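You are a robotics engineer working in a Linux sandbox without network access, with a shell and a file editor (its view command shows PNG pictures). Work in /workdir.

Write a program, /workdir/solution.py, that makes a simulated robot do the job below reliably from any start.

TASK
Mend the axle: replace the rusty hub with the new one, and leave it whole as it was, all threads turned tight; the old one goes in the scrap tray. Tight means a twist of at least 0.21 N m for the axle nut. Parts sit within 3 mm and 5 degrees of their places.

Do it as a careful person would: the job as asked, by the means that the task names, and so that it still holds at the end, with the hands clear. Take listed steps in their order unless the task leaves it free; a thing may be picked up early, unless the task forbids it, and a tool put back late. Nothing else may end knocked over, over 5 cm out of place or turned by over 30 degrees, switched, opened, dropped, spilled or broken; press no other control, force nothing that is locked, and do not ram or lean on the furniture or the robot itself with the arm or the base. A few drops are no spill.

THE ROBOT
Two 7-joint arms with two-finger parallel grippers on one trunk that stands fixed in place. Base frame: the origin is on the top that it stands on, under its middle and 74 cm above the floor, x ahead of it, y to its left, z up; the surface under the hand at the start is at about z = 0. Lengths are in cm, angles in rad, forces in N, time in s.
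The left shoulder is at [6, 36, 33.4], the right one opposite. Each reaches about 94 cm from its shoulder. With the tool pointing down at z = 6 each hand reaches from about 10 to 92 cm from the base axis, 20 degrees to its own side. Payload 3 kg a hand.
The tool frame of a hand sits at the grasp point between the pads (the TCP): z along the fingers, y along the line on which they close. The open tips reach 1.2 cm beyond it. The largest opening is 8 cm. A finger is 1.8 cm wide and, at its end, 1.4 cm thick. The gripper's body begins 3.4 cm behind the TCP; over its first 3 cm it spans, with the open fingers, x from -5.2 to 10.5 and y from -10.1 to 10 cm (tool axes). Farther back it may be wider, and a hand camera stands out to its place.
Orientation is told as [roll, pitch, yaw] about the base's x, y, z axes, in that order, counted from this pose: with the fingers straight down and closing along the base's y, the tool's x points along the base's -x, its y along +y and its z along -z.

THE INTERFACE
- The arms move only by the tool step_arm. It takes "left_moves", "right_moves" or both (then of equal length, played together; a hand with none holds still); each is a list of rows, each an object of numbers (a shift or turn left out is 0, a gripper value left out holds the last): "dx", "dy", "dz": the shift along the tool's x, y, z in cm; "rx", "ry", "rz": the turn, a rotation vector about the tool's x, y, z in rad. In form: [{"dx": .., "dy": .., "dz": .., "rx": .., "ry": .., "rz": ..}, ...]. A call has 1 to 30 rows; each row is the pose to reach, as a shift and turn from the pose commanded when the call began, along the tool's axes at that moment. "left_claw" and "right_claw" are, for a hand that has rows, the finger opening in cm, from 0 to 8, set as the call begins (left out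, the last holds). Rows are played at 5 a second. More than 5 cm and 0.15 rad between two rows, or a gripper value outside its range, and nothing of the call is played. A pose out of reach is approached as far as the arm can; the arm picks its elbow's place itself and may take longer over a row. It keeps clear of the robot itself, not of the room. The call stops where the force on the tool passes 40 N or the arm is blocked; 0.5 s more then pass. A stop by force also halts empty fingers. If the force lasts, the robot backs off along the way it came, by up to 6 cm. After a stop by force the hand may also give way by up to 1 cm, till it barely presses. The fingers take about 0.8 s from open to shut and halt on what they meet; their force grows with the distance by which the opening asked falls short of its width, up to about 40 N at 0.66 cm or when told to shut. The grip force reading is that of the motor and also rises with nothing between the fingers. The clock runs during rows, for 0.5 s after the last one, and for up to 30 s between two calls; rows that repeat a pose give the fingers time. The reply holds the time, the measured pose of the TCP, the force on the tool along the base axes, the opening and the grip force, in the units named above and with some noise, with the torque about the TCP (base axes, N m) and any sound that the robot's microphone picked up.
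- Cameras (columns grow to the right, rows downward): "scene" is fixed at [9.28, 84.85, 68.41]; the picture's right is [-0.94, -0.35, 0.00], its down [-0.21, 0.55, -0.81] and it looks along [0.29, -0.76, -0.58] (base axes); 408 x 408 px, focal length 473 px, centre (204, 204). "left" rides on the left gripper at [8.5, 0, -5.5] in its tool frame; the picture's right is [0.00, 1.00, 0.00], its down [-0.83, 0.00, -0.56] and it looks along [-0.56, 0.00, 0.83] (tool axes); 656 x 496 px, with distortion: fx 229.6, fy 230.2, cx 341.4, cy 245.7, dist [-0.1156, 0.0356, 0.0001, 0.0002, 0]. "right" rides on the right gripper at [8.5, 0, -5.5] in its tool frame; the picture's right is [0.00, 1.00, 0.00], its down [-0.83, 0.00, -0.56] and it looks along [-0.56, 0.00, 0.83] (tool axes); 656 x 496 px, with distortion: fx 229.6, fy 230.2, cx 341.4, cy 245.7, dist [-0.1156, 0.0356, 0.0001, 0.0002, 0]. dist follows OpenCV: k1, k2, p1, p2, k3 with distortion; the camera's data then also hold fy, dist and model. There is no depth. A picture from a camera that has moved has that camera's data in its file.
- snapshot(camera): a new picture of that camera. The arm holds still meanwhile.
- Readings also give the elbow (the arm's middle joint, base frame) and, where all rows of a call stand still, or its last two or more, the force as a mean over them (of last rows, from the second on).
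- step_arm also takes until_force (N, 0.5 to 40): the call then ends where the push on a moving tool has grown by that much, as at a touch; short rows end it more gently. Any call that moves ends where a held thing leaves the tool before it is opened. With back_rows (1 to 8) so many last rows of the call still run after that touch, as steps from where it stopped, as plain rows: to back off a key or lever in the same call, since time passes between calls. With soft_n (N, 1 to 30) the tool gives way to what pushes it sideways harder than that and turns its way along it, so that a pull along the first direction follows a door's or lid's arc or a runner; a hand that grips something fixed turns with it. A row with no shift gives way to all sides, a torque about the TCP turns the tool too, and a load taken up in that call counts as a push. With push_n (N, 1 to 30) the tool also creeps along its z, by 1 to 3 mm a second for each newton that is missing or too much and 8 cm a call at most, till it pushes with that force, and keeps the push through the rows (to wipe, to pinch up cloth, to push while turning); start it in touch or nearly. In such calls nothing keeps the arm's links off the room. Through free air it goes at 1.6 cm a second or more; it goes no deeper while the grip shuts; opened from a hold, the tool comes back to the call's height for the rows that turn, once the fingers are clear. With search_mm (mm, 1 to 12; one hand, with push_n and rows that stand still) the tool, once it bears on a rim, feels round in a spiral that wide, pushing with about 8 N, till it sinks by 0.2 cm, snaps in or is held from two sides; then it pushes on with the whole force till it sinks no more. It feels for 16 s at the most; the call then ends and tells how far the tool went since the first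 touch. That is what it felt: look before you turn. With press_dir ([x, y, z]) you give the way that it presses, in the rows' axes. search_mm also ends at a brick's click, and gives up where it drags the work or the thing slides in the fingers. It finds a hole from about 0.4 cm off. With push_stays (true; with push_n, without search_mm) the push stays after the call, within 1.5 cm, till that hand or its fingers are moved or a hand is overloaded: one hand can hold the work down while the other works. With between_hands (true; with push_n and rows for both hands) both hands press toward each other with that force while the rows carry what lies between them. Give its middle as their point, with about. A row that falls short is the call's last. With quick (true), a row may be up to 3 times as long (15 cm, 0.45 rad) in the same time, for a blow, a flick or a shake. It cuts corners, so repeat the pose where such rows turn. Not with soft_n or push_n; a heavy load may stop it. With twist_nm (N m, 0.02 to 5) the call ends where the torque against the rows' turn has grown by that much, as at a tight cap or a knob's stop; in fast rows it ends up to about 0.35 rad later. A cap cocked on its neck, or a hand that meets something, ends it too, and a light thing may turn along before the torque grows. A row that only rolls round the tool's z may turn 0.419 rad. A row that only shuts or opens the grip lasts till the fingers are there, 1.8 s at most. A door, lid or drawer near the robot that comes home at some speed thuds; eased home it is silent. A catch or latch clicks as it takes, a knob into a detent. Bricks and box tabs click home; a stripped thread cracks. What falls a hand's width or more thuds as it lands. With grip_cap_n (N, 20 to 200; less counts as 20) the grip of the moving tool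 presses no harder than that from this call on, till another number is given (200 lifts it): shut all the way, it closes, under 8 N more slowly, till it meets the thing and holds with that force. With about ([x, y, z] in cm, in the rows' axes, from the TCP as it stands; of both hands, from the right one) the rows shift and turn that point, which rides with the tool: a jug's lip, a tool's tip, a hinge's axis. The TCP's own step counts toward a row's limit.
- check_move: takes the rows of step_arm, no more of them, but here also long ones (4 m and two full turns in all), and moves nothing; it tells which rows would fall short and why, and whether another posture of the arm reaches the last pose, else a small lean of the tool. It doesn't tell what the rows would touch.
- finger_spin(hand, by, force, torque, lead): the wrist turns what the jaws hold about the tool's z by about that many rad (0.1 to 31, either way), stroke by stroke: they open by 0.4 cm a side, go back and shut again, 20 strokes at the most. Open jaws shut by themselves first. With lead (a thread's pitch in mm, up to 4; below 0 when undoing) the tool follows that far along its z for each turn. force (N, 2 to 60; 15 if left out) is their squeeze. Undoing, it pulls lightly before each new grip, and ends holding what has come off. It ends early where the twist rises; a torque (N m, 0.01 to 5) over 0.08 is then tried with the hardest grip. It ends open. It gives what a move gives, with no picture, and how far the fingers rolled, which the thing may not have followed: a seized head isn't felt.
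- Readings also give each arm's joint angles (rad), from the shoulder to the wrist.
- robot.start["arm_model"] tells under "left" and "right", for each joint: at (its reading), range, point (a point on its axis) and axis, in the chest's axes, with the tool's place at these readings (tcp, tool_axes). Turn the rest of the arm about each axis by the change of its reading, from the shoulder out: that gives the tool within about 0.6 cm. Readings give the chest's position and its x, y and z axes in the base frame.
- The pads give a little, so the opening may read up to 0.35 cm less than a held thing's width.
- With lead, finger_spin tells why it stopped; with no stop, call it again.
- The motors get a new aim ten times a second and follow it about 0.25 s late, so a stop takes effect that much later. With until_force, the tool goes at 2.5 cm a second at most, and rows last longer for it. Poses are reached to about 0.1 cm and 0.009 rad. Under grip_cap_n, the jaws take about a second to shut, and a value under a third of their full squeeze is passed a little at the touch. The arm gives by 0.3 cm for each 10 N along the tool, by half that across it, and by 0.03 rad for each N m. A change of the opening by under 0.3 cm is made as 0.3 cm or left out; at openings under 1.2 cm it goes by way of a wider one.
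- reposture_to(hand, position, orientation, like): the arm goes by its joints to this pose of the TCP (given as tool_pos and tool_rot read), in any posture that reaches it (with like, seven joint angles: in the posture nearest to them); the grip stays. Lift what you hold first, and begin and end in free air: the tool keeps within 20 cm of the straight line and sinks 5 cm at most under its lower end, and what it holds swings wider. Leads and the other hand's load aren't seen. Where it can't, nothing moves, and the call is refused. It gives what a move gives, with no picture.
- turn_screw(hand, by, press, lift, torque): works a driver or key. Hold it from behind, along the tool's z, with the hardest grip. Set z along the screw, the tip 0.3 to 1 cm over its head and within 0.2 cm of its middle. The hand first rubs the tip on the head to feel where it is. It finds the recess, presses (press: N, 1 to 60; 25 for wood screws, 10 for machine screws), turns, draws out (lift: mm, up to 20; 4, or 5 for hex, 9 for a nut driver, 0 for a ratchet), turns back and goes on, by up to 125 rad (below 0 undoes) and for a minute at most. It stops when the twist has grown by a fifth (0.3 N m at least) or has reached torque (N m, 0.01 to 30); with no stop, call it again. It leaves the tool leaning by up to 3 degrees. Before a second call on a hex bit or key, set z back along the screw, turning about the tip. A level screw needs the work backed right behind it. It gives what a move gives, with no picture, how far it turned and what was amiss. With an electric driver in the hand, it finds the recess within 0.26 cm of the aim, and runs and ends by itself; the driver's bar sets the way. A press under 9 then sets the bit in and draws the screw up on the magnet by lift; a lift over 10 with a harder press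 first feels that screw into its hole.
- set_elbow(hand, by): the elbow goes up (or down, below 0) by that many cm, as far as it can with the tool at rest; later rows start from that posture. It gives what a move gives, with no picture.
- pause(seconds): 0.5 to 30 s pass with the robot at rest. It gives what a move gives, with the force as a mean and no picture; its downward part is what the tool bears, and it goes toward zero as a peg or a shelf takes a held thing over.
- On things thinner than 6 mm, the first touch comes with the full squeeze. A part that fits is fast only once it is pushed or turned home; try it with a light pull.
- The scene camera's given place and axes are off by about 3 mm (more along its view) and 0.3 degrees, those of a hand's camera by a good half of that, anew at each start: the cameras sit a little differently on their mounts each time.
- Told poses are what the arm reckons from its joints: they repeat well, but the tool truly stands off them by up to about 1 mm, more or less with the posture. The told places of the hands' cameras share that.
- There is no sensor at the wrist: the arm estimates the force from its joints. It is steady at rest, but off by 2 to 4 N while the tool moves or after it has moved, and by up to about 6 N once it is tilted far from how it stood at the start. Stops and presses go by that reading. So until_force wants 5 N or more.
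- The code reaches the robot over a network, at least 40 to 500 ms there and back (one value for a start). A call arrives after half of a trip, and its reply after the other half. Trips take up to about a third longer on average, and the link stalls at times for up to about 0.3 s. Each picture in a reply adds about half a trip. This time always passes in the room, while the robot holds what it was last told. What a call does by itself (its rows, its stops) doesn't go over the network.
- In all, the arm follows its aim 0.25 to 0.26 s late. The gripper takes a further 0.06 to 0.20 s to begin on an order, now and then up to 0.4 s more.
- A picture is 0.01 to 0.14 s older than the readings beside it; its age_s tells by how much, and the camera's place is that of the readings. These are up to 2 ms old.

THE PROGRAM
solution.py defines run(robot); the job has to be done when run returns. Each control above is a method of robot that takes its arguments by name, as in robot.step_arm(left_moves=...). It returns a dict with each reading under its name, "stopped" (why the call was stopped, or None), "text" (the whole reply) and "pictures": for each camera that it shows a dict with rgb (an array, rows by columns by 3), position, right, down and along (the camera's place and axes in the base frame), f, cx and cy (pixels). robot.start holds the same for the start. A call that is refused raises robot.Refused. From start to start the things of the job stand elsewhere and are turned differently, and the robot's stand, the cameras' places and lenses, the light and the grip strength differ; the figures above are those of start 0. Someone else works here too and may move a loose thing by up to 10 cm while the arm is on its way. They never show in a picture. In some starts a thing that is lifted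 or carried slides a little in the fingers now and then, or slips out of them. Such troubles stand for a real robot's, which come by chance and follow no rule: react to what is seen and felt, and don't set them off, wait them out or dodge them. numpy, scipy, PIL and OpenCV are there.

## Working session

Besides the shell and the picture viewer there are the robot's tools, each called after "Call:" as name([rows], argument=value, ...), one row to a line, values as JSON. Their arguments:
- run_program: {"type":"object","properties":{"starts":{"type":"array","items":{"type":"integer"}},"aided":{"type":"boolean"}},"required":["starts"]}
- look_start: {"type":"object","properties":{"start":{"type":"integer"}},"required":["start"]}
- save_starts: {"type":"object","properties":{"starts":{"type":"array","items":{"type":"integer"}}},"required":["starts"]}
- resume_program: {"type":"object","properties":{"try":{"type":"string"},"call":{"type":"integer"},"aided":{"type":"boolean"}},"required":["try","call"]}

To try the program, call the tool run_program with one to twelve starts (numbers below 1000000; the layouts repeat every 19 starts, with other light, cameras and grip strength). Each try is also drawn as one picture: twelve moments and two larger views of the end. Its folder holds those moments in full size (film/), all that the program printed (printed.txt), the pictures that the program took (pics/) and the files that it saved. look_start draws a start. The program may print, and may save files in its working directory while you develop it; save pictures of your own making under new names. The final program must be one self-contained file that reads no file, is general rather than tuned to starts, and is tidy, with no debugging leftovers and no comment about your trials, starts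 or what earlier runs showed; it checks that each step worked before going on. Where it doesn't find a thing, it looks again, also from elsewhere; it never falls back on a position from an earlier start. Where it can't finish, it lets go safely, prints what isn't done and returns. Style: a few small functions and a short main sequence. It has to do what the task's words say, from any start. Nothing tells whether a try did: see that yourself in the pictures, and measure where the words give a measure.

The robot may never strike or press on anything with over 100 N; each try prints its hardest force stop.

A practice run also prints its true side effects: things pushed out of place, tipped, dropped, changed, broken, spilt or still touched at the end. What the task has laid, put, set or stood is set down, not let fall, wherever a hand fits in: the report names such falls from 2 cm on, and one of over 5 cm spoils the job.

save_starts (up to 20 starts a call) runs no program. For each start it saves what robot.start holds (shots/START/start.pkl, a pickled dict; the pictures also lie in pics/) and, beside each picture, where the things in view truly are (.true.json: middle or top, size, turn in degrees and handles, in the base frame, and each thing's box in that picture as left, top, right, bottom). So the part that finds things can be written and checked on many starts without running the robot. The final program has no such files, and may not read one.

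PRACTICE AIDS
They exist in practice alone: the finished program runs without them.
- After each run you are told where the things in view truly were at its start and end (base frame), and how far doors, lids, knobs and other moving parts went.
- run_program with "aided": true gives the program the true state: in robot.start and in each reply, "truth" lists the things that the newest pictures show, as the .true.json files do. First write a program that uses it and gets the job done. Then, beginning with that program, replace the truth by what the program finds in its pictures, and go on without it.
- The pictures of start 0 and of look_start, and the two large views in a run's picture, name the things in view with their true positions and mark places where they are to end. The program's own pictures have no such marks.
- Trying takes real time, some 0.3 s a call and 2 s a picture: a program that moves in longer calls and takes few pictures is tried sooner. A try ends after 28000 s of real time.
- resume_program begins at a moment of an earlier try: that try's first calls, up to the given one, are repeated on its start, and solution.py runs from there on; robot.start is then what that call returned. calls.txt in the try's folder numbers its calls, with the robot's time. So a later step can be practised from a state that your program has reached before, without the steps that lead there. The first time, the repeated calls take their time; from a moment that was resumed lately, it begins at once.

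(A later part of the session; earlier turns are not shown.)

View /workdir/v/m.png

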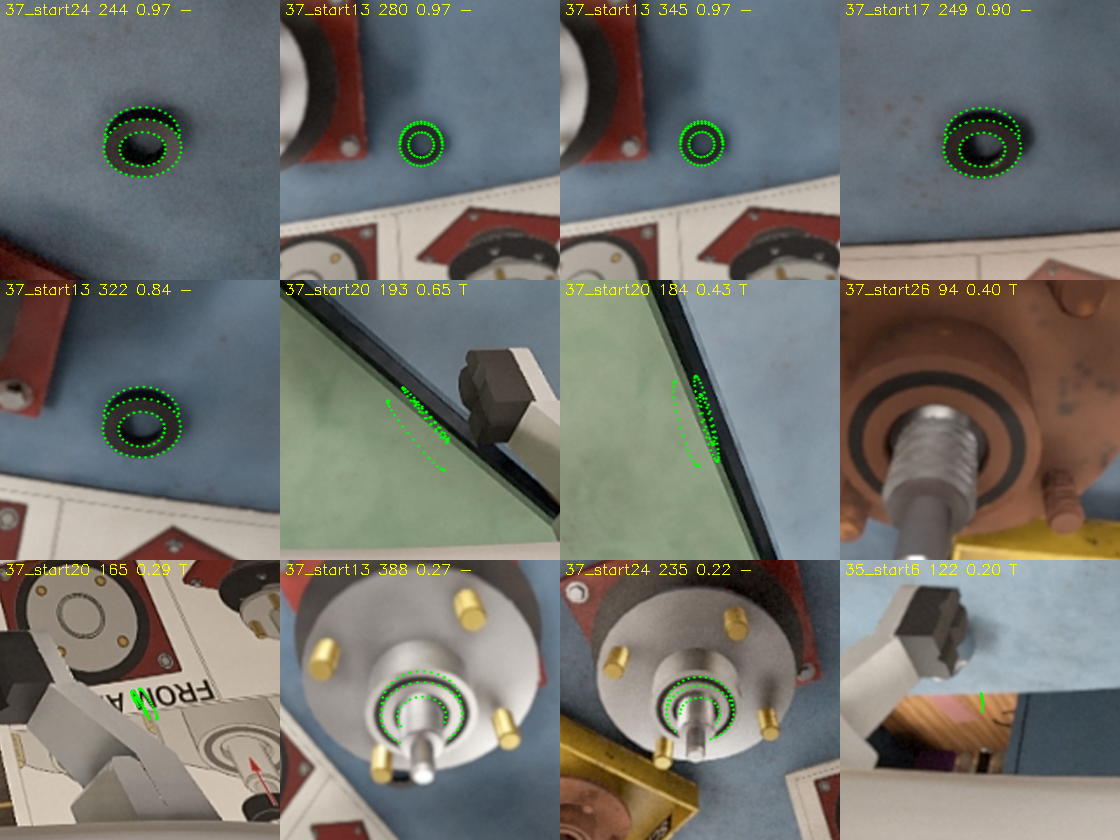

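```bash
cd /workdir && wc -l src/*.py && cat src/a_see.py
```

```text
  391 src/a_see.py
  199 src/b_move.py
  228 src/c_bench.py
  466 src/d_job.py
   37 src/x_capdata.py
   14 src/x_data.py
   11 src/x_flip.py
    9 src/x_hub.py
   23 src/x_right.py
   19 src/y_drops.py
   71 src/z_debug.py
 1468 total
"""Mend the axle: strip it, scrap the rusty hub and build it up again on the new one.

One arm works at a time, guided by its own camera. Lengths are in cm, angles in rad.
A pose is a 4 x 4 matrix; a part's own frame has its origin in the middle of its underside.
"""
from collections import namedtuple
from contextlib import suppress
from itertools import islice, product, repeat

import cv2
import numpy as np
from scipy import ndimage
from scipy.optimize import least_squares
from scipy.spatial.transform import Rotation

UP = np.array([0.0, 0.0, 1.0])


class Setback(Exception):
    """A step did not work and can be tried again."""


class GiveUp(Exception):
    """The job cannot be finished."""


# ---------------------------------------------------------------- poses

def pose(position=(0, 0, 0), turn=(0, 0, 0)):
    """The pose with this position and rotation vector."""
    matrix = np.eye(4)
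    matrix[:3, :3] = Rotation.from_rotvec(turn).as_matrix()
    matrix[:3, 3] = position
    return matrix


def tool_pose(position, yaw, lean=0.0, roll=0.0):
    """A pose of the hand; a lean raises the camera's side."""
    matrix = pose(position)
    matrix[:3, :3] = Rotation.from_euler("xyz", [roll, lean, yaw]).as_matrix() * [-1, 1, -1]
    return matrix


def shifted(matrix, shift):
    return pose(shift) @ matrix


def difference(start, end):
    """The shift and the rotation vector from one pose to the other."""
    turn = Rotation.from_matrix(end[:3, :3] @ start[:3, :3].T).as_rotvec()
    return np.r_[end[:3, 3] - start[:3, 3], turn]


def blend(start, end, share):
    """The pose that lies this share of the way from start to end."""
    change = share * difference(np.eye(4), np.linalg.inv(start) @ end)
    return start @ pose(change[:3], change[3:])


def moved(matrix, points):
    return np.asarray(points) @ matrix[:3, :3].T + matrix[:3, 3]


def heading(vector):
    return np.arctan2(vector[1], vector[0])


def wrapped(angle, period=2 * np.pi):
    return (angle + period / 2) % period - period / 2


def grid(*axes):
    return np.stack(np.meshgrid(*axes, indexing="ij"), -1).reshape(-1, len(axes))


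def ring(radius, z, angles, sides=0):
    """Points on a circle, or on a polygon with a flat that far out along x."""
    if sides:
        radius = radius / np.cos(wrapped(angles, 2 * np.pi / sides))
    return np.c_[radius * np.cos(angles), radius * np.sin(angles), np.full(len(angles), z)]


def around(count):
    return (np.arange(count) + 0.5) * 2 * np.pi / count


# ---------------------------------------------------------------- the things

Solid = namedtuple("Solid", "radius low high sides at bore", defaults=[0, (0, 0), -np.inf])
Rim = namedtuple("Rim", "radius z sides at", defaults=[0, (0, 0)])
Shape = namedtuple("Shape", "solids rims colour skin period")

STUDS = grid([-3.54, 3.54], [-3.54, 3.54])
HUB_SOLIDS = [Solid(2.6, 0, 5.2), Solid(6.1, 1.8, 2.6)] + [Solid(0.55, 2.6, 4.4, at=at) for at in STUDS]
HUB_RIMS = ([Rim(6.1, 2.6), Rim(6.1, 1.8), Rim(2.6, 0), Rim(1.25, 0)] + [Rim(r, 5.2) for r in (2.6, 2.22, 1.85, 1.25)]
            + [Rim(0.55, 4.4, at=at) for at in STUDS])
SHAPES = {
    "axle": Shape([Solid(7.5, 0, 0.8, 4), Solid(7.4, 4.2, 4.9), Solid(2.0, 0, 6.2), Solid(1.2, 0, 10.6),
                   Solid(1.0, 0, 13.3), Solid(0.42, 0, 15.2)],
                  [Rim(7.5, 0.8, 4), Rim(7.4, 4.93), Rim(2.0, 6.2)], "rust", Rim(8.5, 0.8), np.pi / 2),
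    "rusty hub": Shape(HUB_SOLIDS, HUB_RIMS, "rust", Rim(4.4, 2.6), np.pi / 2),
    "new hub": Shape(HUB_SOLIDS, HUB_RIMS, "grey", Rim(4.0, 2.6), np.pi / 2),
    "spacer": Shape([Solid(1.8, 0, 0.9)], [Rim(1.8, 0), Rim(1.8, 0.9), Rim(1.07, 0.9)],
                    "grey", Rim(1.4, 0.45), 0),
    "nut": Shape([Solid(1.5, 0, 1.3, 6)], [Rim(1.5, 0.1, 6), Rim(1.5, 1.3, 6), Rim(1.0, 0), Rim(1.0, 1.4)],
                 "yellow", Rim(1.25, 0.7), np.pi / 3),
    "cap": Shape([Solid(2.35, 0, 3.9), Solid(2.2, 0, 4.27)], [Rim(2.12, 0.03), Rim(2.55, 0.35), Rim(2.35, 3.9), Rim(2.2, 4.27)],
                 "grey", Rim(1.2, 2.15), 0),
    "tray": Shape([Solid(9.5, 0, 0.4, 4), Solid(9.5, 0, 3.5, 4, bore=9.1)], [Rim(9.5, 3.5, 4)],
                  "yellow", Rim(8.5, 2.0, 4), np.pi / 2),
}


def rim_points(rim, angles):
    return ring(rim.radius, rim.z, angles, rim.sides) + np.r_[rim.at, 0]


def distance_to(things, points):
    """How far each point lies outside the nearest of these things (below 0: inside)."""
    nearest = np.full(points.shape[:-1], np.inf)
    for name, place in things.items():
        x, y, z = np.moveaxis(moved(np.linalg.inv(place), points), -1, 0)
        for solid in SHAPES[name].solids:
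            out = np.hypot(x - solid.at[0], y - solid.at[1])
            if solid.sides:
                out = out * np.cos(wrapped(np.arctan2(y, x), 2 * np.pi / solid.sides))
            out = np.maximum(out - solid.radius, solid.bore - out)
            over = np.maximum(solid.low - z, z - solid.high)
            gap = np.where((out > 0) & (over > 0), np.hypot(out, over), np.maximum(out, over))
            nearest = np.minimum(nearest, gap)
    return nearest


def unhidden(points, eye, things):
    """Which of the points the eye sees past these things."""
    towards = (eye - points) / np.linalg.norm(eye - points, axis=1, keepdims=True)
    return (distance_to(things, points[:, None] + towards[:, None] * np.geomspace(0.2, 12, 20)[:, None]) > -0.04).all(1)


def outline(name, things, eye, spacing, gleams=(-0.5, 0, 0.5)):
    """Pairs of close points along those edges of a thing that the eye sees, in the thing's frame.

    The nut also shows by its corners, the cap's wall by its flanks and, where it faces up, by gleams along it.
    """
    shape, place, pairs = SHAPES[name], things[name], []
    for rim in shape.rims:
        angles = around(12 * int(np.clip(rim.radius / spacing / 2, 1, 6)))
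        pairs.append(np.stack([rim_points(rim, angles + d) for d in (0, 0.01)], 1))
    wall, seen_from = shape.solids[0], moved(np.linalg.inv(place), eye)
    if name == "cap" and np.hypot(*seen_from[:2]) > 2 * wall.radius:
        flank = np.arccos(wall.radius / np.hypot(*seen_from[:2]))
        angles = heading(seen_from) + np.r_[-flank, flank, gleams * int(abs(place[2, 2]) < 0.5)]
        for z in np.arange(wall.low + 0.8, wall.high, spacing):
            pairs.append(np.stack([ring(wall.radius, z + d, angles) for d in (0, 0.02)], 1))
    if name == "nut" and abs(place[2, 2]) < 0.5:
        pairs += [np.stack([ring(wall.radius, z + d, around(6), 6) for d in (0, 0.02)], 1) for z in (0.4, 0.7, 1.0)]
    pairs = np.concatenate(pairs)
    return pairs[unhidden(moved(place, pairs[:, 0]), eye, things)]


# ---------------------------------------------------------------- pictures

class View:
    """A picture of the hand's camera, with its colours and edges."""

    def __init__(self, picture, opening, mount, white):
        self.picture, self.opening, self.mount = picture, opening, mount
        self.eye = np.array(picture["position"])
        self.axes = np.array([picture["right"], picture["down"], picture["along"]])
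        rgb = picture["rgb"].astype(np.float32) / np.float32(white)
        red, green, blue = cv2.split(cv2.GaussianBlur(rgb, (0, 0), 1.0) + 4)
        warmth = (red - blue) / (red + blue)
        table = (warmth < -0.08) & (warmth > -0.45) & (blue > green) & (green > 1.08 * red)
        self.layers = {"table": table, "grey": ~table & (abs(warmth) < 0.22),
                       "rust": (warmth > 0.22) & (2 * green < red + blue),
                       "yellow": (warmth > 0.22) & (2 * green >= red + blue)}
        self.layers["hollow"] = self.layers["grey"] & (green < 0.9 * np.median(green[:300]))
        self.tone = cv2.GaussianBlur(np.sqrt(rgb), (0, 0), 0.8)
        du, dv = (cv2.Scharr(self.tone, -1, *order, scale=1 / 32) for order in ((1, 0), (0, 1)))
        uu, vv, uv = (cv2.GaussianBlur(p.sum(2), (0, 0), 1.0) for p in (du * du, dv * dv, du * dv))
        self.slant = ((uu - vv + 2j * uv) / (uu + vv + 0.15)).astype(np.complex64)

    def project(self, points, mount=None):
        """The pixels of these points, and whether they are in the picture and clear of the hand."""
        mount = self.mount if mount is None else mount
        x, y, depth = np.moveaxis(moved(pose(mount[:3], mount[3:]), (points - self.eye) @ self.axes.T), -1, 0)
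        x, y = x / np.maximum(depth, 0.1), y / np.maximum(depth, 0.1)
        lens, square = self.picture, x * x + y * y
        k1, k2, p1, p2, k3 = lens["dist"]
        gain = 1 + square * (k1 + square * (k2 + square * k3))
        u = lens["f"] * (x * gain + 2 * p1 * x * y + p2 * (square + 2 * x * x)) + lens["cx"]
        v = lens["fy"] * (y * gain + 2 * p2 * x * y + p1 * (square + 2 * y * y)) + lens["cy"]
        rows, columns = self.slant.shape
        inner, outer = (self.opening / 2 - 0.2) / 10.8, (self.opening / 2 + 1.9) * (0.075 + 0.11 * y)
        hand = (y > 0.68) | ((y > 0.22) & (abs(x) > inner) & (abs(x) < outer + 0.25 * (y - 0.22)))
        shown = (depth > 1) & (square < 4) & (u > 2) & (u < columns - 3) & (v > 2) & (v < rows - 3) & ~hand
        return u + 1j * v, shown

    def read(self, layer, points):
        """A layer's values at these points, and where they are known."""
        pixels, shown = self.project(points)
        pixels = np.where(shown, pixels + 0.5 + 0.5j, 0)
        return layer[pixels.imag.astype(int), pixels.real.astype(int)] * shown, shown

    def edge_match(self, pairs):
        """Near 1 where the picture has an edge along a pair of points, around 0 elsewhere."""
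        along = np.diff(self.project(pairs)[0])[..., 0]
        slant, shown = self.read(self.slant, pairs[..., 0, :])
        return -(slant * np.exp(-2j * np.angle(along))).real, shown

    def edges_near(self, pairs, reach):
        """The strongest edge across each pair: which pairs have one, its pixel and its normal."""
        pixels, shown = self.project(pairs)
        normals = 1j * np.exp(1j * np.angle(pixels[:, 1] - pixels[:, 0]))
        steps = np.arange(-reach - 0.5, reach + 0.6, 0.25)
        line = pixels[:, :1] + normals[:, None] * steps
        tones = np.stack([ndimage.map_coordinates(channel, [line.imag, line.real], order=1, mode="nearest")
                          for channel in cv2.split(self.tone)], -1)
        rise = ndimage.gaussian_filter1d(np.linalg.norm(tones[:, 4:] - tones[:, :-4], axis=2), 1.5, mode="nearest")
        best = rise.argmax(1)
        found = shown[:, 0] & (best > 0) & (best < rise.shape[1] - 1) & (rise.max(1) > 0.3)
        return found, (pixels[:, 0] + normals * steps[2:-2][best])[found], normals[found]


def share(readings):
    """The mean of what several views read, along the last axis; what is mostly unseen counts less."""
    total = sum(values.sum(-1) for values, _ in readings)
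    count = sum(shown.sum(-1) for _, shown in readings)
    return total / np.maximum(count, 0.6 * readings[0][1].shape[-1] * min(len(readings), 2) + 1e-9)


def colour_share(name, place, views, shifts=np.zeros(3)):
    """How much of a thing at this place, or shifted from it, shows the thing's colour."""
    shape = SHAPES[name]
    skin = moved(place, rim_points(shape.skin, around(8))) + shifts[..., None, :]
    if name == "cap":  # its sides mirror the table
        skin = skin + 1.9 * UP
    return share([view.read(view.layers[shape.colour], skin) for view in views])


def side_match(name, place, views):
    """A small gain or loss by the marks that tell a part's ends apart.

    These are the new hub's brass studs, the cap's hollow mouth and the dark corners of the nut's underside.
    """
    signs, top = [0.0], SHAPES[name].solids[-1].high
    for view, (z, outward) in product(views, ((0, -1), (top, 1))):
        eye = moved(np.linalg.inv(place), view.eye) - z * UP
        if outward * eye[2] < 0.2 * np.linalg.norm(eye):
            continue
        if name == "new hub" and outward > 0:
            brass, shown = view.read(view.layers["yellow"], moved(place, np.c_[STUDS, np.full(4, 3.8)]))
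            signs.extend(4.0 * brass[shown] - 2)
        if name == "cap":
            hollow, shown = view.read(view.layers["hollow"], moved(place, ring(1.2, z, around(8))))
            signs.extend(outward * (1 - 2.0 * hollow[shown]))
        if name == "nut":
            corner, face = (view.read(view.tone[..., 0], moved(place, ring(r, z, around(6))))[0] for r in (1.58, 1.25))
            signs.extend(outward * np.clip(6 * (corner - 0.8 * face) / (face + 1e-6), -1, 1))
    return 0.15 * np.mean(signs)


def edge_share(name, things, views, shifts=np.zeros(3), least=20):
    """How well the pictures show the outline of a thing at its place, or shifted from it.

    It counts for less where fewer than least points of it are seen in a picture.
    """
    outlines = [moved(things[name], outline(name, things, view.eye, 0.5)) for view in views]
    readings = [view.edge_match(pairs + shifts[..., None, None, :]) for view, pairs in zip(views, outlines)]
    count = sum(shown.sum(-1) for _, shown in readings)
    return sum(values.sum(-1) for values, _ in readings) / np.maximum(count, least * len(views))


def shows_through(name, place, others, views):
    """How well the pictures show those edges of the other things that a thing at this place would hide."""
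    values = [np.zeros(5 * len(views))]
    for view, other in product(views, others):
        pairs = moved(others[other], outline(other, others, view.eye, 0.2, ()))
        match, shown = view.edge_match(pairs[~unhidden(pairs[:, 0], view.eye, {name: place})])
        values.append(match[shown])
    return np.concatenate(values).mean()


def fit(names, things, views, spread, mount_spread=None, reaches=(4, 2.5, 1.5, 1.5)):
    """Move the named things as one till their edges lie on those in the pictures.

    spread says how far off they may be: across their axis, along it and in tilt. With mount_spread
    the camera's mount is corrected as well. Edges are sought within reaches, in pixels. Returns the new places.
    """
    first, mount, (across, along, tilt) = things[names[0]], views[0].mount, spread
    scales = np.r_[across, across, along, tilt, tilt, 0.1 * bool(SHAPES[names[0]].period), mount_spread or []]
    relative = {name: np.linalg.inv(first) @ things[name] for name in names}
    start, values = mount.copy(), np.zeros(len(scales))

    def state(values):
        change = values * scales
        return first @ pose(change[:3], change[3:6]), start + change[6:] if mount_spread else start

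    def misfit(values):
        place, mounted = state(values)
        gaps = [((view.project(moved(place, points), mounted)[0] - pixels) / normals).real
                for view, points, pixels, normals in sightings]
        gaps = np.concatenate(gaps)
        return np.r_[np.sign(gaps) * np.sqrt(np.log1p((gaps / max(0.5, reach / 8)) ** 2)) * 0.5, values]

    places = {name: things[name] for name in names}
    for reach in reaches:
        sightings = []
        for view in views:
            pairs = np.concatenate([moved(relative[name], outline(name, things | places, view.eye, 0.2, ()))
                                    for name in names])
            found, pixels, normals = view.edges_near(moved(places[names[0]], pairs), reach)
            sightings.append((view, pairs[found, 0], pixels, normals))
        values = least_squares(misfit, values, max_nfev=12).x
        place, mount[:] = state(values)
        places = {name: place @ relative[name] for name in names}
    return places


def best_shift(name, things, views, shifts):
    """The thing's place, shifted to where its outline matches best."""
    return shifted(things[name], shifts[edge_share(name, things, views, shifts).argmax()])


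def best_turn(name, things, views):
    """The thing's place, turned about its own axis to where its outline matches best."""
    period = SHAPES[name].period
    turns = [things[name] @ pose(turn=angle * UP) for angle in np.arange(-period / 2, period / 2, 0.05)]
    return max(turns, key=lambda turn: edge_share(name, things | {name: turn}, views, least=500), default=things[name])


def matches(name, rest, spots, views):
    """How well the pictures show a thing that lies in this way, at each of the spots."""
    colour, scores = colour_share(name, rest, views, spots), np.zeros(len(spots))
    likely = np.argsort(-colour)[:min(3000, max(1, np.sum(colour > 0.4)))]
    eyes = [view.eye - spots[0] if np.ptp(spots[:, 0]) < 10 else 100 * UP for view in views]
    readings = [view.edge_match(moved(rest, outline(name, {name: rest}, eye, 0.7)) + spots[likely, None, None])
                for view, eye in zip(views, eyes)]
    scores[likely] = share(readings) * np.minimum(colour[likely] / 0.7, 1)
    return scores


def search(name, rests, spots, views):
    """The best place among the spots for each of these ways to lie, the likeliest first."""
    scores = np.array([matches(name, rest, spots, views) for rest in rests])
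    return [shifted(rests[way], spots[scores[way].argmax()]) for way in np.argsort(-scores.max(1))]


class Room:
    """Where the table is bare, and what else stands on it.

    Space is empty above every point behind which some picture shows the table or a known thing.
    The unseen space beside the table counts as taken.
    """

    CORNER, SIZE = np.array([-8, -55, 0]), (92, 140, 54)

    def __init__(self, views, things):
        cells = grid(*map(np.arange, self.SIZE)) + self.CORNER
        empty = np.any([view.read(self.open_ground(view, things), cells)[0] for view in views], 0).reshape(self.SIZE)
        empty[..., 29] = True
        heights, table = empty.argmax(2), np.zeros(self.SIZE[:2], np.uint8)
        cv2.fillConvexPoly(table, cv2.convexHull(cv2.findNonZero(np.uint8(heights == 0))), 1)
        covered = ndimage.binary_opening(ndimage.binary_erosion(table, iterations=2) & (heights > 0))
        heights = np.where(ndimage.distance_transform_edt(1 - table) > 7, 36, heights * covered)
        self.gaps = ndimage.distance_transform_edt(np.arange(self.SIZE[2]) >= heights[..., None])
        self.bare = ndimage.distance_transform_edt(table & ~covered)

    @staticmethod
    def open_ground(view, things):
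        ground = cv2.morphologyEx(np.uint8(view.layers["table"]), cv2.MORPH_OPEN, np.ones((5, 5)))
        for name, place in things.items():
            for solid in SHAPES[name].solids:
                hull = [ring(solid.radius + 1.2, z, around(24), solid.sides) for z in (solid.low, solid.high + 2)]
                pixels, shown = view.project(moved(place, np.concatenate(hull)))
                if shown.any():
                    cv2.fillConvexPoly(ground, cv2.convexHull(np.int32(np.c_[pixels.real, pixels.imag][shown])), 1)
        return ground

    def gap(self, points):
        """The distance from these points to the nearest obstacle."""
        return ndimage.map_coordinates(self.gaps, np.moveaxis(points - self.CORNER, -1, 0), order=1, mode="nearest")

    def in_sight(self, points, eye):
        """Whether the eye sees these points well clear of all obstacles."""
        rays = points[..., None, :] + np.linspace(0, 0.8, 16)[:, None] * (eye - points)[..., None, :]
        return self.gap(rays).min(-1) > 2

    def bare_around(self, points):
        """How far the table is bare around these points."""
        return ndimage.map_coordinates(self.bare, (points - self.CORNER)[:, :2].T, order=1)
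```

```bash
cd /workdir && cat src/b_move.py
```

```text
# ---------------------------------------------------------------- the arms

WRIST_MIDDLE = -0.785  # of the last joint's range
ROW_KEYS = ("dx", "dy", "dz", "rx", "ry", "rz")


def angles_of(tool):
    """Yaw, lean and roll of a hand's pose."""
    return Rotation.from_matrix(tool[:3, :3] * [-1, 1, -1]).as_euler("xyz")[::-1]


def spaced(first, change, step, turn, scale=1):
    """Three coordinates and three angles at even steps after the first ones, till they have changed by this much."""
    count = max(np.linalg.norm(change[:3] * scale) / step, np.linalg.norm(change[3:]) / turn, 1)
    return np.linspace(first, first + change, int(np.ceil(count)) + 1)[1:]


def between(start, end, step):
    """Poses of the hand on the straight way after start, up to end."""
    first, last = (np.r_[tool[:3, 3], angles_of(tool)] for tool in (start, end))
    change = np.r_[(last - first)[:3], wrapped(last - first)[3:]]
    return [tool_pose(values[:3], *values[3:]) for values in spaced(first, change, step, 0.12)]


class Hand:
    """One arm with its camera, moved by poses in the base frame: pose is the measured one, aimed the commanded."""

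    def __init__(self, robot, side):
        self.robot, self.side, self.sign = robot, side, 1 if side == "left" else -1
        self.shoulder = np.array([6.0, 36.0 * self.sign, 33.4])
        self.rest = tool_pose((32, 60 * self.sign, 48), 0.7 * self.sign)
        self.plain = tool_pose((60, 24 * self.sign, 43), 0)
        self.mount = np.zeros(6)  # how far the camera sits off its told place
        self.white = np.median(robot.start["pictures"][side]["rgb"][450:, 150:500], (0, 1))  # the gripper's body
        self.heard = []
        self.note(robot.start)

    def note(self, reply):
        roll, lean, yaw = reply[f"{self.side}_tool_rot"]
        self.aimed = self.pose = tool_pose(reply[f"{self.side}_tool_pos"], yaw, lean, roll)
        self.opening, self.elbow = reply[f"{self.side}_opening"], np.array(reply[f"{self.side}_elbow"])
        self.joints = np.array(reply[f"{self.side}_joint angles"])
        self.stopped = reply.get("stopped") or ""
        self.heard += [line for line in reply.get("text", "").splitlines() if line.startswith("heard")]

    def look(self):
        picture = self.robot.snapshot(camera=self.side)["pictures"][self.side]
        return View(picture, self.opening, self.mount, self.white / self.white[1])

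    def span(self, points):
        """How far out from the shoulder these points lie."""
        return np.linalg.norm((points - self.shoulder)[..., :2], axis=-1)

    def yaw_at(self, point, twist=0.0):
        """The hand's yaw at this point with the last joint at this angle."""
        return heading(point - self.shoulder) + self.sign * twist

    def twist_at(self, tool):
        """The last joint's angle at this pose."""
        turn = self.sign * (angles_of(tool)[0] - self.yaw_at(tool[:3, 3]))
        return WRIST_MIDDLE + wrapped(turn - WRIST_MIDDLE)

    def wrist_at(self, tool):
        """Where the forearm ends at this pose."""
        behind = moved(tool, (0, 0, -21))
        inward = np.cross(tool[:3, 2], np.cross(self.shoulder - behind, tool[:3, 2]))
        return behind + 8.8 * inward / np.linalg.norm(inward)

    def stretch(self, tool):
        return np.linalg.norm(self.wrist_at(tool) - self.shoulder)

    def strain(self, tool):
        """How awkward a pose is.

        The elbow may be folded or stretched, the wrist straight, the hand far round, or the arm close to the robot.
        """
        arm, twist = self.wrist_at(tool) - self.shoulder, self.twist_at(tool)
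        reach, outward = self.stretch(tool), arm[:2] / np.linalg.norm(arm[:2])
        slope = np.arcsin(arm[2] / reach) - np.arccos(np.clip((reach ** 2 + 475) / (78.6 * reach), -1, 1)) - 0.21
        bend = tool[:3, 2] @ np.r_[np.sin(slope) * outward, -np.cos(slope)]
        line = np.linspace(self.shoulder, moved(tool, (0, 0, -21)))[:, :2]
        to_trunk, to_other_arm = (np.linalg.norm(line - (x, y), axis=1).min() for x, y in ((0, 0), (6, -36 * self.sign)))
        return (0.3 * max(0, 28 - reach, reach - 64) + 6 * max(0, 0.3 - bend) + max(0, 18 - to_trunk, 25 - to_other_arm)
                + 0.5 * abs(twist) + 3 * max(0, abs(twist - WRIST_MIDDLE) - 2.2) + 0.2 * abs(twist - self.joints[6]))

    def balls(self, tool, opening):
        """Centres and radii of balls that cover the fingers, the body, the camera and the wrist."""
        half, wrist = opening / 2, self.wrist_at(tool)
        across = np.cross(UP, wrist - self.shoulder) / self.span(wrist)
        balls = np.array([(0, half + 0.7, 0.3, 0.9), (0, half + 1.0, -1.3, 1.2), (0, half + 1.8, -3, 1.4),
                          (0, 0, -6.2, 2.8), (0, 3.6, -6.2, 2.8), (0, 7.3, -6.2, 2.8), (0, 6.5, -8.5, 3.4),
                          (-3, 0, -5.6, 2.3), (-3, 3.5, -5.6, 2.3), (-3, 7, -5.6, 2.3), (4.5, 0, -6, 2.6),
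                          (1.6, 8.7, -4.9, 1.6), (-1.2, 8.7, -4.9, 1.6), (1.6, 5.6, -4.9, 1.6),
                          (8.3, 1.5, -5.7, 2.4), (0, 0, -13, 5.5), (0, 0, -19, 6), (0, 0, -25, 6)])
        balls = np.unique(np.vstack([balls, balls * [1, -1, 1, 1]]), axis=0)
        centres = np.vstack([moved(tool, balls[:, :3]), wrist + np.outer([-8, 0, 8], across)])
        return centres, np.r_[balls[:, 3], 6, 6, 6]

    def route(self, target, step, turn=0.12):
        """Poses on an arc round the shoulder, up to the target; the hand turns the way that the wrist can."""
        first, last = (np.r_[self.span(tool[:3, 3]), self.yaw_at(tool[:3, 3]), tool[2, 3], angles_of(tool)]
                       for tool in (self.aimed, target))
        change = last - first
        change[1] = wrapped(change[1])
        halfway = change[1] + self.sign * (WRIST_MIDDLE - self.joints[6])
        change[3] = halfway + wrapped(change[3] - halfway)
        return [tool_pose(np.r_[self.shoulder[:2] + span * np.array([np.cos(swing), np.sin(swing)]), z], *angles)
                for span, swing, z, *angles in spaced(first, change, step, turn, [1, max(first[0], last[0]), 1])]

    def moves(self, path):
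        rows = [difference(np.eye(4), np.linalg.inv(self.aimed) @ tool) for tool in path]
        return {f"{self.side}_moves": [dict(zip(ROW_KEYS, map(float, row))) for row in rows]}

    def reaches(self, target, above):
        """Whether the arm gets above the target and from there down to it."""
        path = self.route(shifted(target, above * UP), 25, 0.8) + [target]
        return "every row is in reach" in self.robot.check_move(**self.moves(path))["text"]

    def play(self, path, **options):
        """Play poses as rows. Returns False if the arm stopped on the way."""
        for first in range(0, len(path), 24):
            rows = between(self.aimed, path[first], 4.5) + path[first + 1:first + 24]
            self.note(self.robot.step_arm(**self.moves(rows), **options))
            if "left the tool" in self.stopped:
                raise Setback("it slipped out of the fingers")
            if self.stopped:
                return False
            if np.linalg.norm(difference(self.pose, rows[-1])[:3]) < 0.25:
                self.aimed = blend(rows[-1], self.pose, 0.3)
        return True

    def go(self, *stations, step=4.0, slack=1.5):
        """Move through free air."""
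        path = [tool for a, b in zip((self.aimed,) + stations, stations) for tool in between(a, b, step)]
        if not self.play(path + path[-1:]):
            raise Setback(f"the arm was stopped ({self.stopped})")
        if np.linalg.norm(difference(self.pose, stations[-1])[:3]) > slack:
            raise Setback("the arm did not get there")

    def aim(self, target):
        """Go to a pose close by, as exactly as the arm can."""
        for slack in (0.07, 0.11, 0.11):
            if np.linalg.norm(difference(self.pose, target) * [1, 1, 0.3, 4, 4, 2]) > slack:
                self.go(target, step=1.0, slack=0.7)

    def raise_elbow(self):
        """Bring the elbow back up if it has swung out to a side."""
        sideways = np.cross(UP, self.wrist_at(self.pose) - self.shoulder)
        if abs((self.elbow - self.shoulder) @ sideways) > 9 * np.linalg.norm(sideways):
            self.note(self.robot.set_elbow(hand=self.side, by=20))

    def tangled(self):
        return abs(self.joints[2]) > 1.4 or abs(self.joints[4]) > 1.9

    def untangle(self):
        """Take a plain posture high above the table, at a place where the upper arm stands straight up."""
        self.rise(max(self.plain[2, 3] - self.pose[2, 3], 0.1), step=4.0)
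        self.play(self.route(self.plain, 4.0))
        with suppress(self.robot.Refused):
            self.note(self.robot.reposture_to(hand=self.side, position=self.plain[:3, 3].tolist(),
                                              orientation=[0, 0, 0], like=[0, 0, 0, 1.8, 0, 1.35, 0]))

    def rise(self, height, step=2.0):
        """Go straight up by this much, or as far as the arm reaches."""
        self.go(shifted(self.aimed, height * UP), step=step, slack=np.inf)

    def feel(self, height, step=0.3):
        """Go straight up or down to this height, or till something is in the way. Returns True in that case."""
        path = between(self.aimed, shifted(self.aimed, (height - self.aimed[2, 3]) * UP), step)
        return not self.play(path + path[-1:], until_force=8)

    def press(self, force, rows=2, **options):
        """Push straight down with this force."""
        down = self.pose[:3, :3].T @ -UP
        self.play([self.aimed] * rows, push_n=force, press_dir=[float(v) for v in down], **options)
        self.aimed = self.pose

    def jaws(self, opening):
        if abs(min(opening, 8) - self.opening) > 0.3:
            self.play([self.aimed], **{f"{self.side}_claw": float(min(opening, 8))})

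    def spin(self, way, goal, **options):
        """Turn the nut between the fingers some way down (1) or up (-1) its thread. Returns True at the goal."""
        self.note(self.robot.finger_spin(hand=self.side, by=25 * way, force=30, lead=1.5 * way, **options))
        if self.stopped and goal not in self.stopped:
            raise Setback(f"it does not turn as it should ({self.stopped})")
        return bool(self.stopped)

    def tug(self):
        """Grip and pull lightly. Returns True if the thing comes along, else lets go of it."""
        start = self.aimed
        self.jaws(0)
        if not self.feel(start[2, 3] + 0.8, 0.1):
            return True
        self.jaws(self.opening + 1.6)
        self.aim(start)
        return False
```

```bash
cd /workdir && cat src/c_bench.py
```

```text
# ---------------------------------------------------------------- what is where

Part = namedtuple("Part", "seat grip height lean either_way")
HUB = Part(seat=6.2, grip=4.75, height=5.2, lean=0.65, either_way=False)  # the lean keeps the palm off the axle
PARTS = {"cap": Part(11.5, 2.7, 4.4, 0.0, False), "nut": Part(12.3, 1.4, 1.4, 0.0, False),
         "spacer": Part(11.4, 1.38, 0.9, 0.0, True), "rusty hub": HUB, "new hub": HUB}
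LEAST_MATCH = {"cap": 0.42, "nut": 0.55, "spacer": 0.42, "rusty hub": 0.3, "new hub": 0.4, "tray": 0.5}
AXLE_TIP, THREAD_START, TRAY_FLOOR = 15.2, 13.3, 0.4
LEANS = (-0.4, 0.9)  # as far as the hand can lean close to the table
TABLE = grid(np.arange(0, 80, 0.5), np.arange(-55, 70, 0.5), [0.0])


def middle(name, place):
    return moved(place, max(solid.high for solid in SHAPES[name].solids) / 2 * UP)


def hull(name, place, count=None):
    """Points on the corners of a thing, or of its first so many solids."""
    return moved(place, np.concatenate([rim_points(Rim(solid.radius, z, solid.sides, solid.at), around(24))
                                        for solid in SHAPES[name].solids[:count] for z in (solid.low, solid.high)]))


def radius_of(name):
    return np.ptp(hull(name, pose())[:, 0]) / 2


def width(name, grip):
    """How wide a part is between the fingers, when it lies like this in the hand's frame."""
    return np.ptp(hull(name, grip, 1)[:, 1])


def resting(name, place, spot):
    """A thing that is turned like this, let down with its middle over the spot."""
    return shifted(place, spot - np.r_[middle(name, place)[:2], hull(name, place)[:, 2].min()])


def tilt_of(place):
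    return np.arccos(np.clip(place[2, 2], -1, 1))


def upright(place):
    return tilt_of(place) < 0.12


def propped(place):
    """Whether a part that is turned like this needs something to lean on."""
    return abs(np.sin(2 * tilt_of(place))) > 0.24


def upended(name, place):
    return place @ pose(2 * middle(name, pose()), (np.pi, 0, 0))


def levelled(name, place):
    """A thing turned about its middle till it stands or lies level, the way it would tip."""
    tilt, axis = np.pi / 2 * np.digitize(tilt_of(place), (1.2, 1.95)), np.cross(UP, place[:3, 2])
    level = pose(turn=(tilt - tilt_of(place)) * axis / max(np.linalg.norm(axis), 1e-9)) @ place
    level = shifted(level, middle(name, place) - middle(name, level))
    return upended(name, level) if tilt > 2 and PARTS[name].either_way else level


def settled(name, place):
    """How a part comes to rest when it is let go on a level top."""
    return resting(name, levelled(name, place), np.r_[middle(name, place)[:2], hull(name, place)[:, 2].min()])


def rests(name):
    """The ways in which a thing may lie, each with its middle over the origin."""
    ways = [pose(turn=yaw * UP) for yaw in np.arange(0, SHAPES[name].period + 0.01, 0.13)]
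    tilts = [(0.25, 8), (0.5, 12), (0.8, 12), (np.pi / 2, 24)]
    if name == "cap" or "hub" in name:
        tilts.append((np.pi, 1))
    if name in PARTS:
        ways += [pose(turn=yaw * UP) @ pose(turn=(0, tilt, 0)) for tilt, count in tilts for yaw in around(count)]
    return [resting(name, way, np.zeros(3)) for way in ways]


def lean_for(name, tilt):
    """How far the hand may have to lean to take a part that was let go at this tilt."""
    return PARTS[name].lean if tilt < 0.6 else LEANS[1]


def grasps(name, place, ease=0.0, by_ends=False):
    """The hand's poses for taking a part. The fingers close level, across its axis or else on its ends.

    A toppled part is taken at a lean that leaves room for turning it upright; ease changes the lean.
    """
    part, tilt, yaw = PARTS[name], tilt_of(place), heading(place[:3, 2])
    if np.sin(tilt) < 0.12:
        turns = np.arange(0, 6.28, SHAPES[name].period or np.pi / 8)
        ways = product(heading(place[:3, 1]) + turns, [part.lean] if tilt < 1 else LEANS)
    elif by_ends:
        ways = [(yaw + side * np.pi / 2, 0) for side in (1, -1) if np.sin(tilt) > 0.97 and name != "cap"]
    else:
        ways = [(yaw + turn, part.lean + np.cos(turn) * ahead) for turn in (0, np.pi)
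                for ahead in [tilt] + [tilt - np.pi] * int(part.either_way and tilt > 1.3)]
    along = part.grip if tilt < np.pi / 2 else part.height - part.grip
    if np.sin(tilt) > 0.65 and "hub" not in name:
        along = part.height / 2
    point, tools = moved(place, along * UP), []
    for yaw, lean in ways:
        lean = np.clip(np.clip(lean, *LEANS) + ease, *LEANS)
        lowest = hull(name, place)[:, 2].min() + 1.2 * np.cos(lean) + 0.9 * abs(np.sin(lean)) + 0.18
        tools.append(tool_pose(np.r_[point[:2], max(point[2], lowest)], yaw, lean))
    return tools


class Bench(dict):
    """The places of the things of the job, by name, and the room around them."""

    room = None

    def others(self, *names):
        return {name: place for name, place in self.items() if name not in names}

    def over_axle(self, point, within=2.0):
        return "axle" in self and np.hypot(*(point - self["axle"][:3, 3])[:2]) < within and point[2] > HUB.seat - 0.5

    def on_axle(self, name):
        return self.over_axle(middle(name, self[name]))

    def stack(self):
        return ["axle"] + [name for name in PARTS if name in self and self.on_axle(name)]

    def seat(self, name):
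        return self["axle"] @ pose(PARTS[name].seat * UP)

    def seated(self, name):
        return np.linalg.norm(difference(self[name], self.seat(name))[:3]) < 0.3 and upright(self[name])

    def in_tray(self, name):
        corners = moved(np.linalg.inv(self["tray"]), hull(name, self[name]))
        return abs(corners[:, :2]).max() < 9.2 and corners[:, 2].min() < 1

    def ledges(self, name):
        """Where a thing can come to lie: on the bare table, on the other things and along the axle."""
        things, spots = self.others(name), [TABLE[self.room.bare_around(TABLE) > 0.5]]
        if name not in PARTS:
            return spots[0]
        for other, place in things.items():
            for solid in SHAPES[other].solids:
                if solid.radius > 3 and solid.bore < 0:
                    steps = np.arange(-solid.radius, solid.radius, 0.5)
                    spots.append(moved(place, grid(steps, steps, [solid.high])))
        spots, half, steps = np.concatenate(spots), PARTS[name].height / 2, np.arange(-1.2, 1.3, 0.4)
        threaded = moved(self["axle"], grid(steps, steps, np.arange(PARTS[name].seat, AXLE_TIP + 0.1, 0.3)))
        return np.vstack([spots[distance_to(things, spots + half * UP) > 0.8 * half], threaded])

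    def possible(self, name, place):
        """Whether a thing can lie like this among the others."""
        gap = distance_to(self.others(name), hull(name, place)).min()
        return gap > -0.35 and (gap < 0.8 or not propped(place))

    def refine(self, name, place, views, reach):
        """Move a thing from this place to where it matches the pictures. Returns how well it does, and the place."""
        things, steps = self | {name: place}, np.arange(-reach, reach + 0.01, 0.125)
        shifts, spread = grid(steps, steps, [0.0]), (0.3, 0.08, 0.0)
        if not upright(place):
            spread = (0.3, 0.3, 0.1 if propped(place) else 0.01)
        elif self.over_axle(place[:3, 3], 0.5):
            shifts, spread = grid([0.0], [0.0], steps), (0.1, 0.2, 0.03)
            things[name] = best_turn(name, things, views)
        things[name] = best_shift(name, things, views, shifts)
        things[name] = best_turn(name, things, views)
        things |= fit([name], things, views, spread)
        match = edge_share(name, things, views) * min(colour_share(name, things[name], views) / 0.5, 1)
        match -= max(0, shows_through(name, things[name], self.others(name), views) - 0.3)
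        return match, things[name] if propped(things[name]) else levelled(name, things[name])

    def measure(self, name, views, reach):
        """Correct a thing's place from pictures. Returns False if it isn't within reach of where it was."""
        match, place = self.refine(name, self[name], views, reach)
        if match < (0.28 if upright(place) else 0.17):
            return False
        self[name] = place
        return True

    def measure_axle(self, view, *without):
        """Correct the axle's place for the arm's present posture."""
        self.update(fit([name for name in self.stack() if name not in without], self, [view], (0.08, 0.02, 0.0)))

    def guesses(self, name, views, last, tried):
        """Untried spots where these pictures suggest a missing thing, the likeliest first."""
        spots, ways = self.ledges(name), rests(name)
        around_it, within = ring(radius_of(name) + 2, 0, around(8)), ring(radius_of(name) / 2, 0.5, around(8))
        scores, counts = np.zeros((2, len(spots)))
        for view in views:
            ground = Room.open_ground(view, self)
            seen = self.room.in_sight(spots, view.eye) & (share([view.read(ground, spots[:, None] + around_it)]) > 0.4)
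            likely = seen & (colour_share(name, ways[0], [view], spots) > 0.1)
            if likely.any():
                strange = 1 - share([view.read(ground, spots[likely, None] + within)])
                scores[likely] += np.max([matches(name, way, spots[likely], [view]) for way in ways], 0) * (1 + strange)
            counts += seen
        scores *= (1 + np.exp(-np.linalg.norm((spots - last)[:, :2], axis=1) / 12)) / (counts + 0.5)
        for spot in spots[np.argsort(-scores)[:np.sum(scores > 0.2)]]:
            if all(np.hypot(*(spot - other)[:2]) > 2.5 for other in tried):
                tried.append(spot)
                yield spot

    def stands_out(self, name, place, views):
        """How much of a thing at this place shows its colour where no other thing could show it."""
        skin = moved(place, rim_points(SHAPES[name].skin, around(8)))
        return share([view.read(view.layers[SHAPES[name].colour] & ~Room.open_ground(view, self).astype(bool), skin)
                      for view in views])

    def recognise(self, name, near, views):
        """Work out how a missing thing would lie near this point. Returns how well that matches, and the place."""
        spots = self.ledges(name)
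        spots = spots[np.linalg.norm((spots - near)[:, :2], axis=1) < 3]
        spots = (spots[:, None] + grid([0, 0.25], [0, 0.25], [0])).reshape(-1, 3)
        likely = search(name, rests(name), spots, views) if len(spots) else []
        guesses = [guess for guess in likely if not propped(guess)][:5]
        for guess in guesses[:1] + [guess for guess in likely if propped(guess)][:2]:
            loose = fit([name], self | {name: guess}, views, (1, 1, 0.2), reaches=radius_of(name) * np.r_[4, 3, 2, 1])
            guesses += [loose[name]] + [upended(name, loose[name])] * ("hub" in name)
        match, place = 0, None
        for guess in guesses:
            score, guess = self.refine(name, guess, views, 0.25)
            if name == "nut" and side_match(name, guess, views) < 0:
                guess = upended(name, guess)
            score += side_match(name, guess, views) - 0.08 * propped(guess) - 0.15 * (not self.possible(name, guess))
            score += 0.2 * self.stands_out(name, guess, views)
            if score > match:
                match, place = score, guess
        return match, place
```

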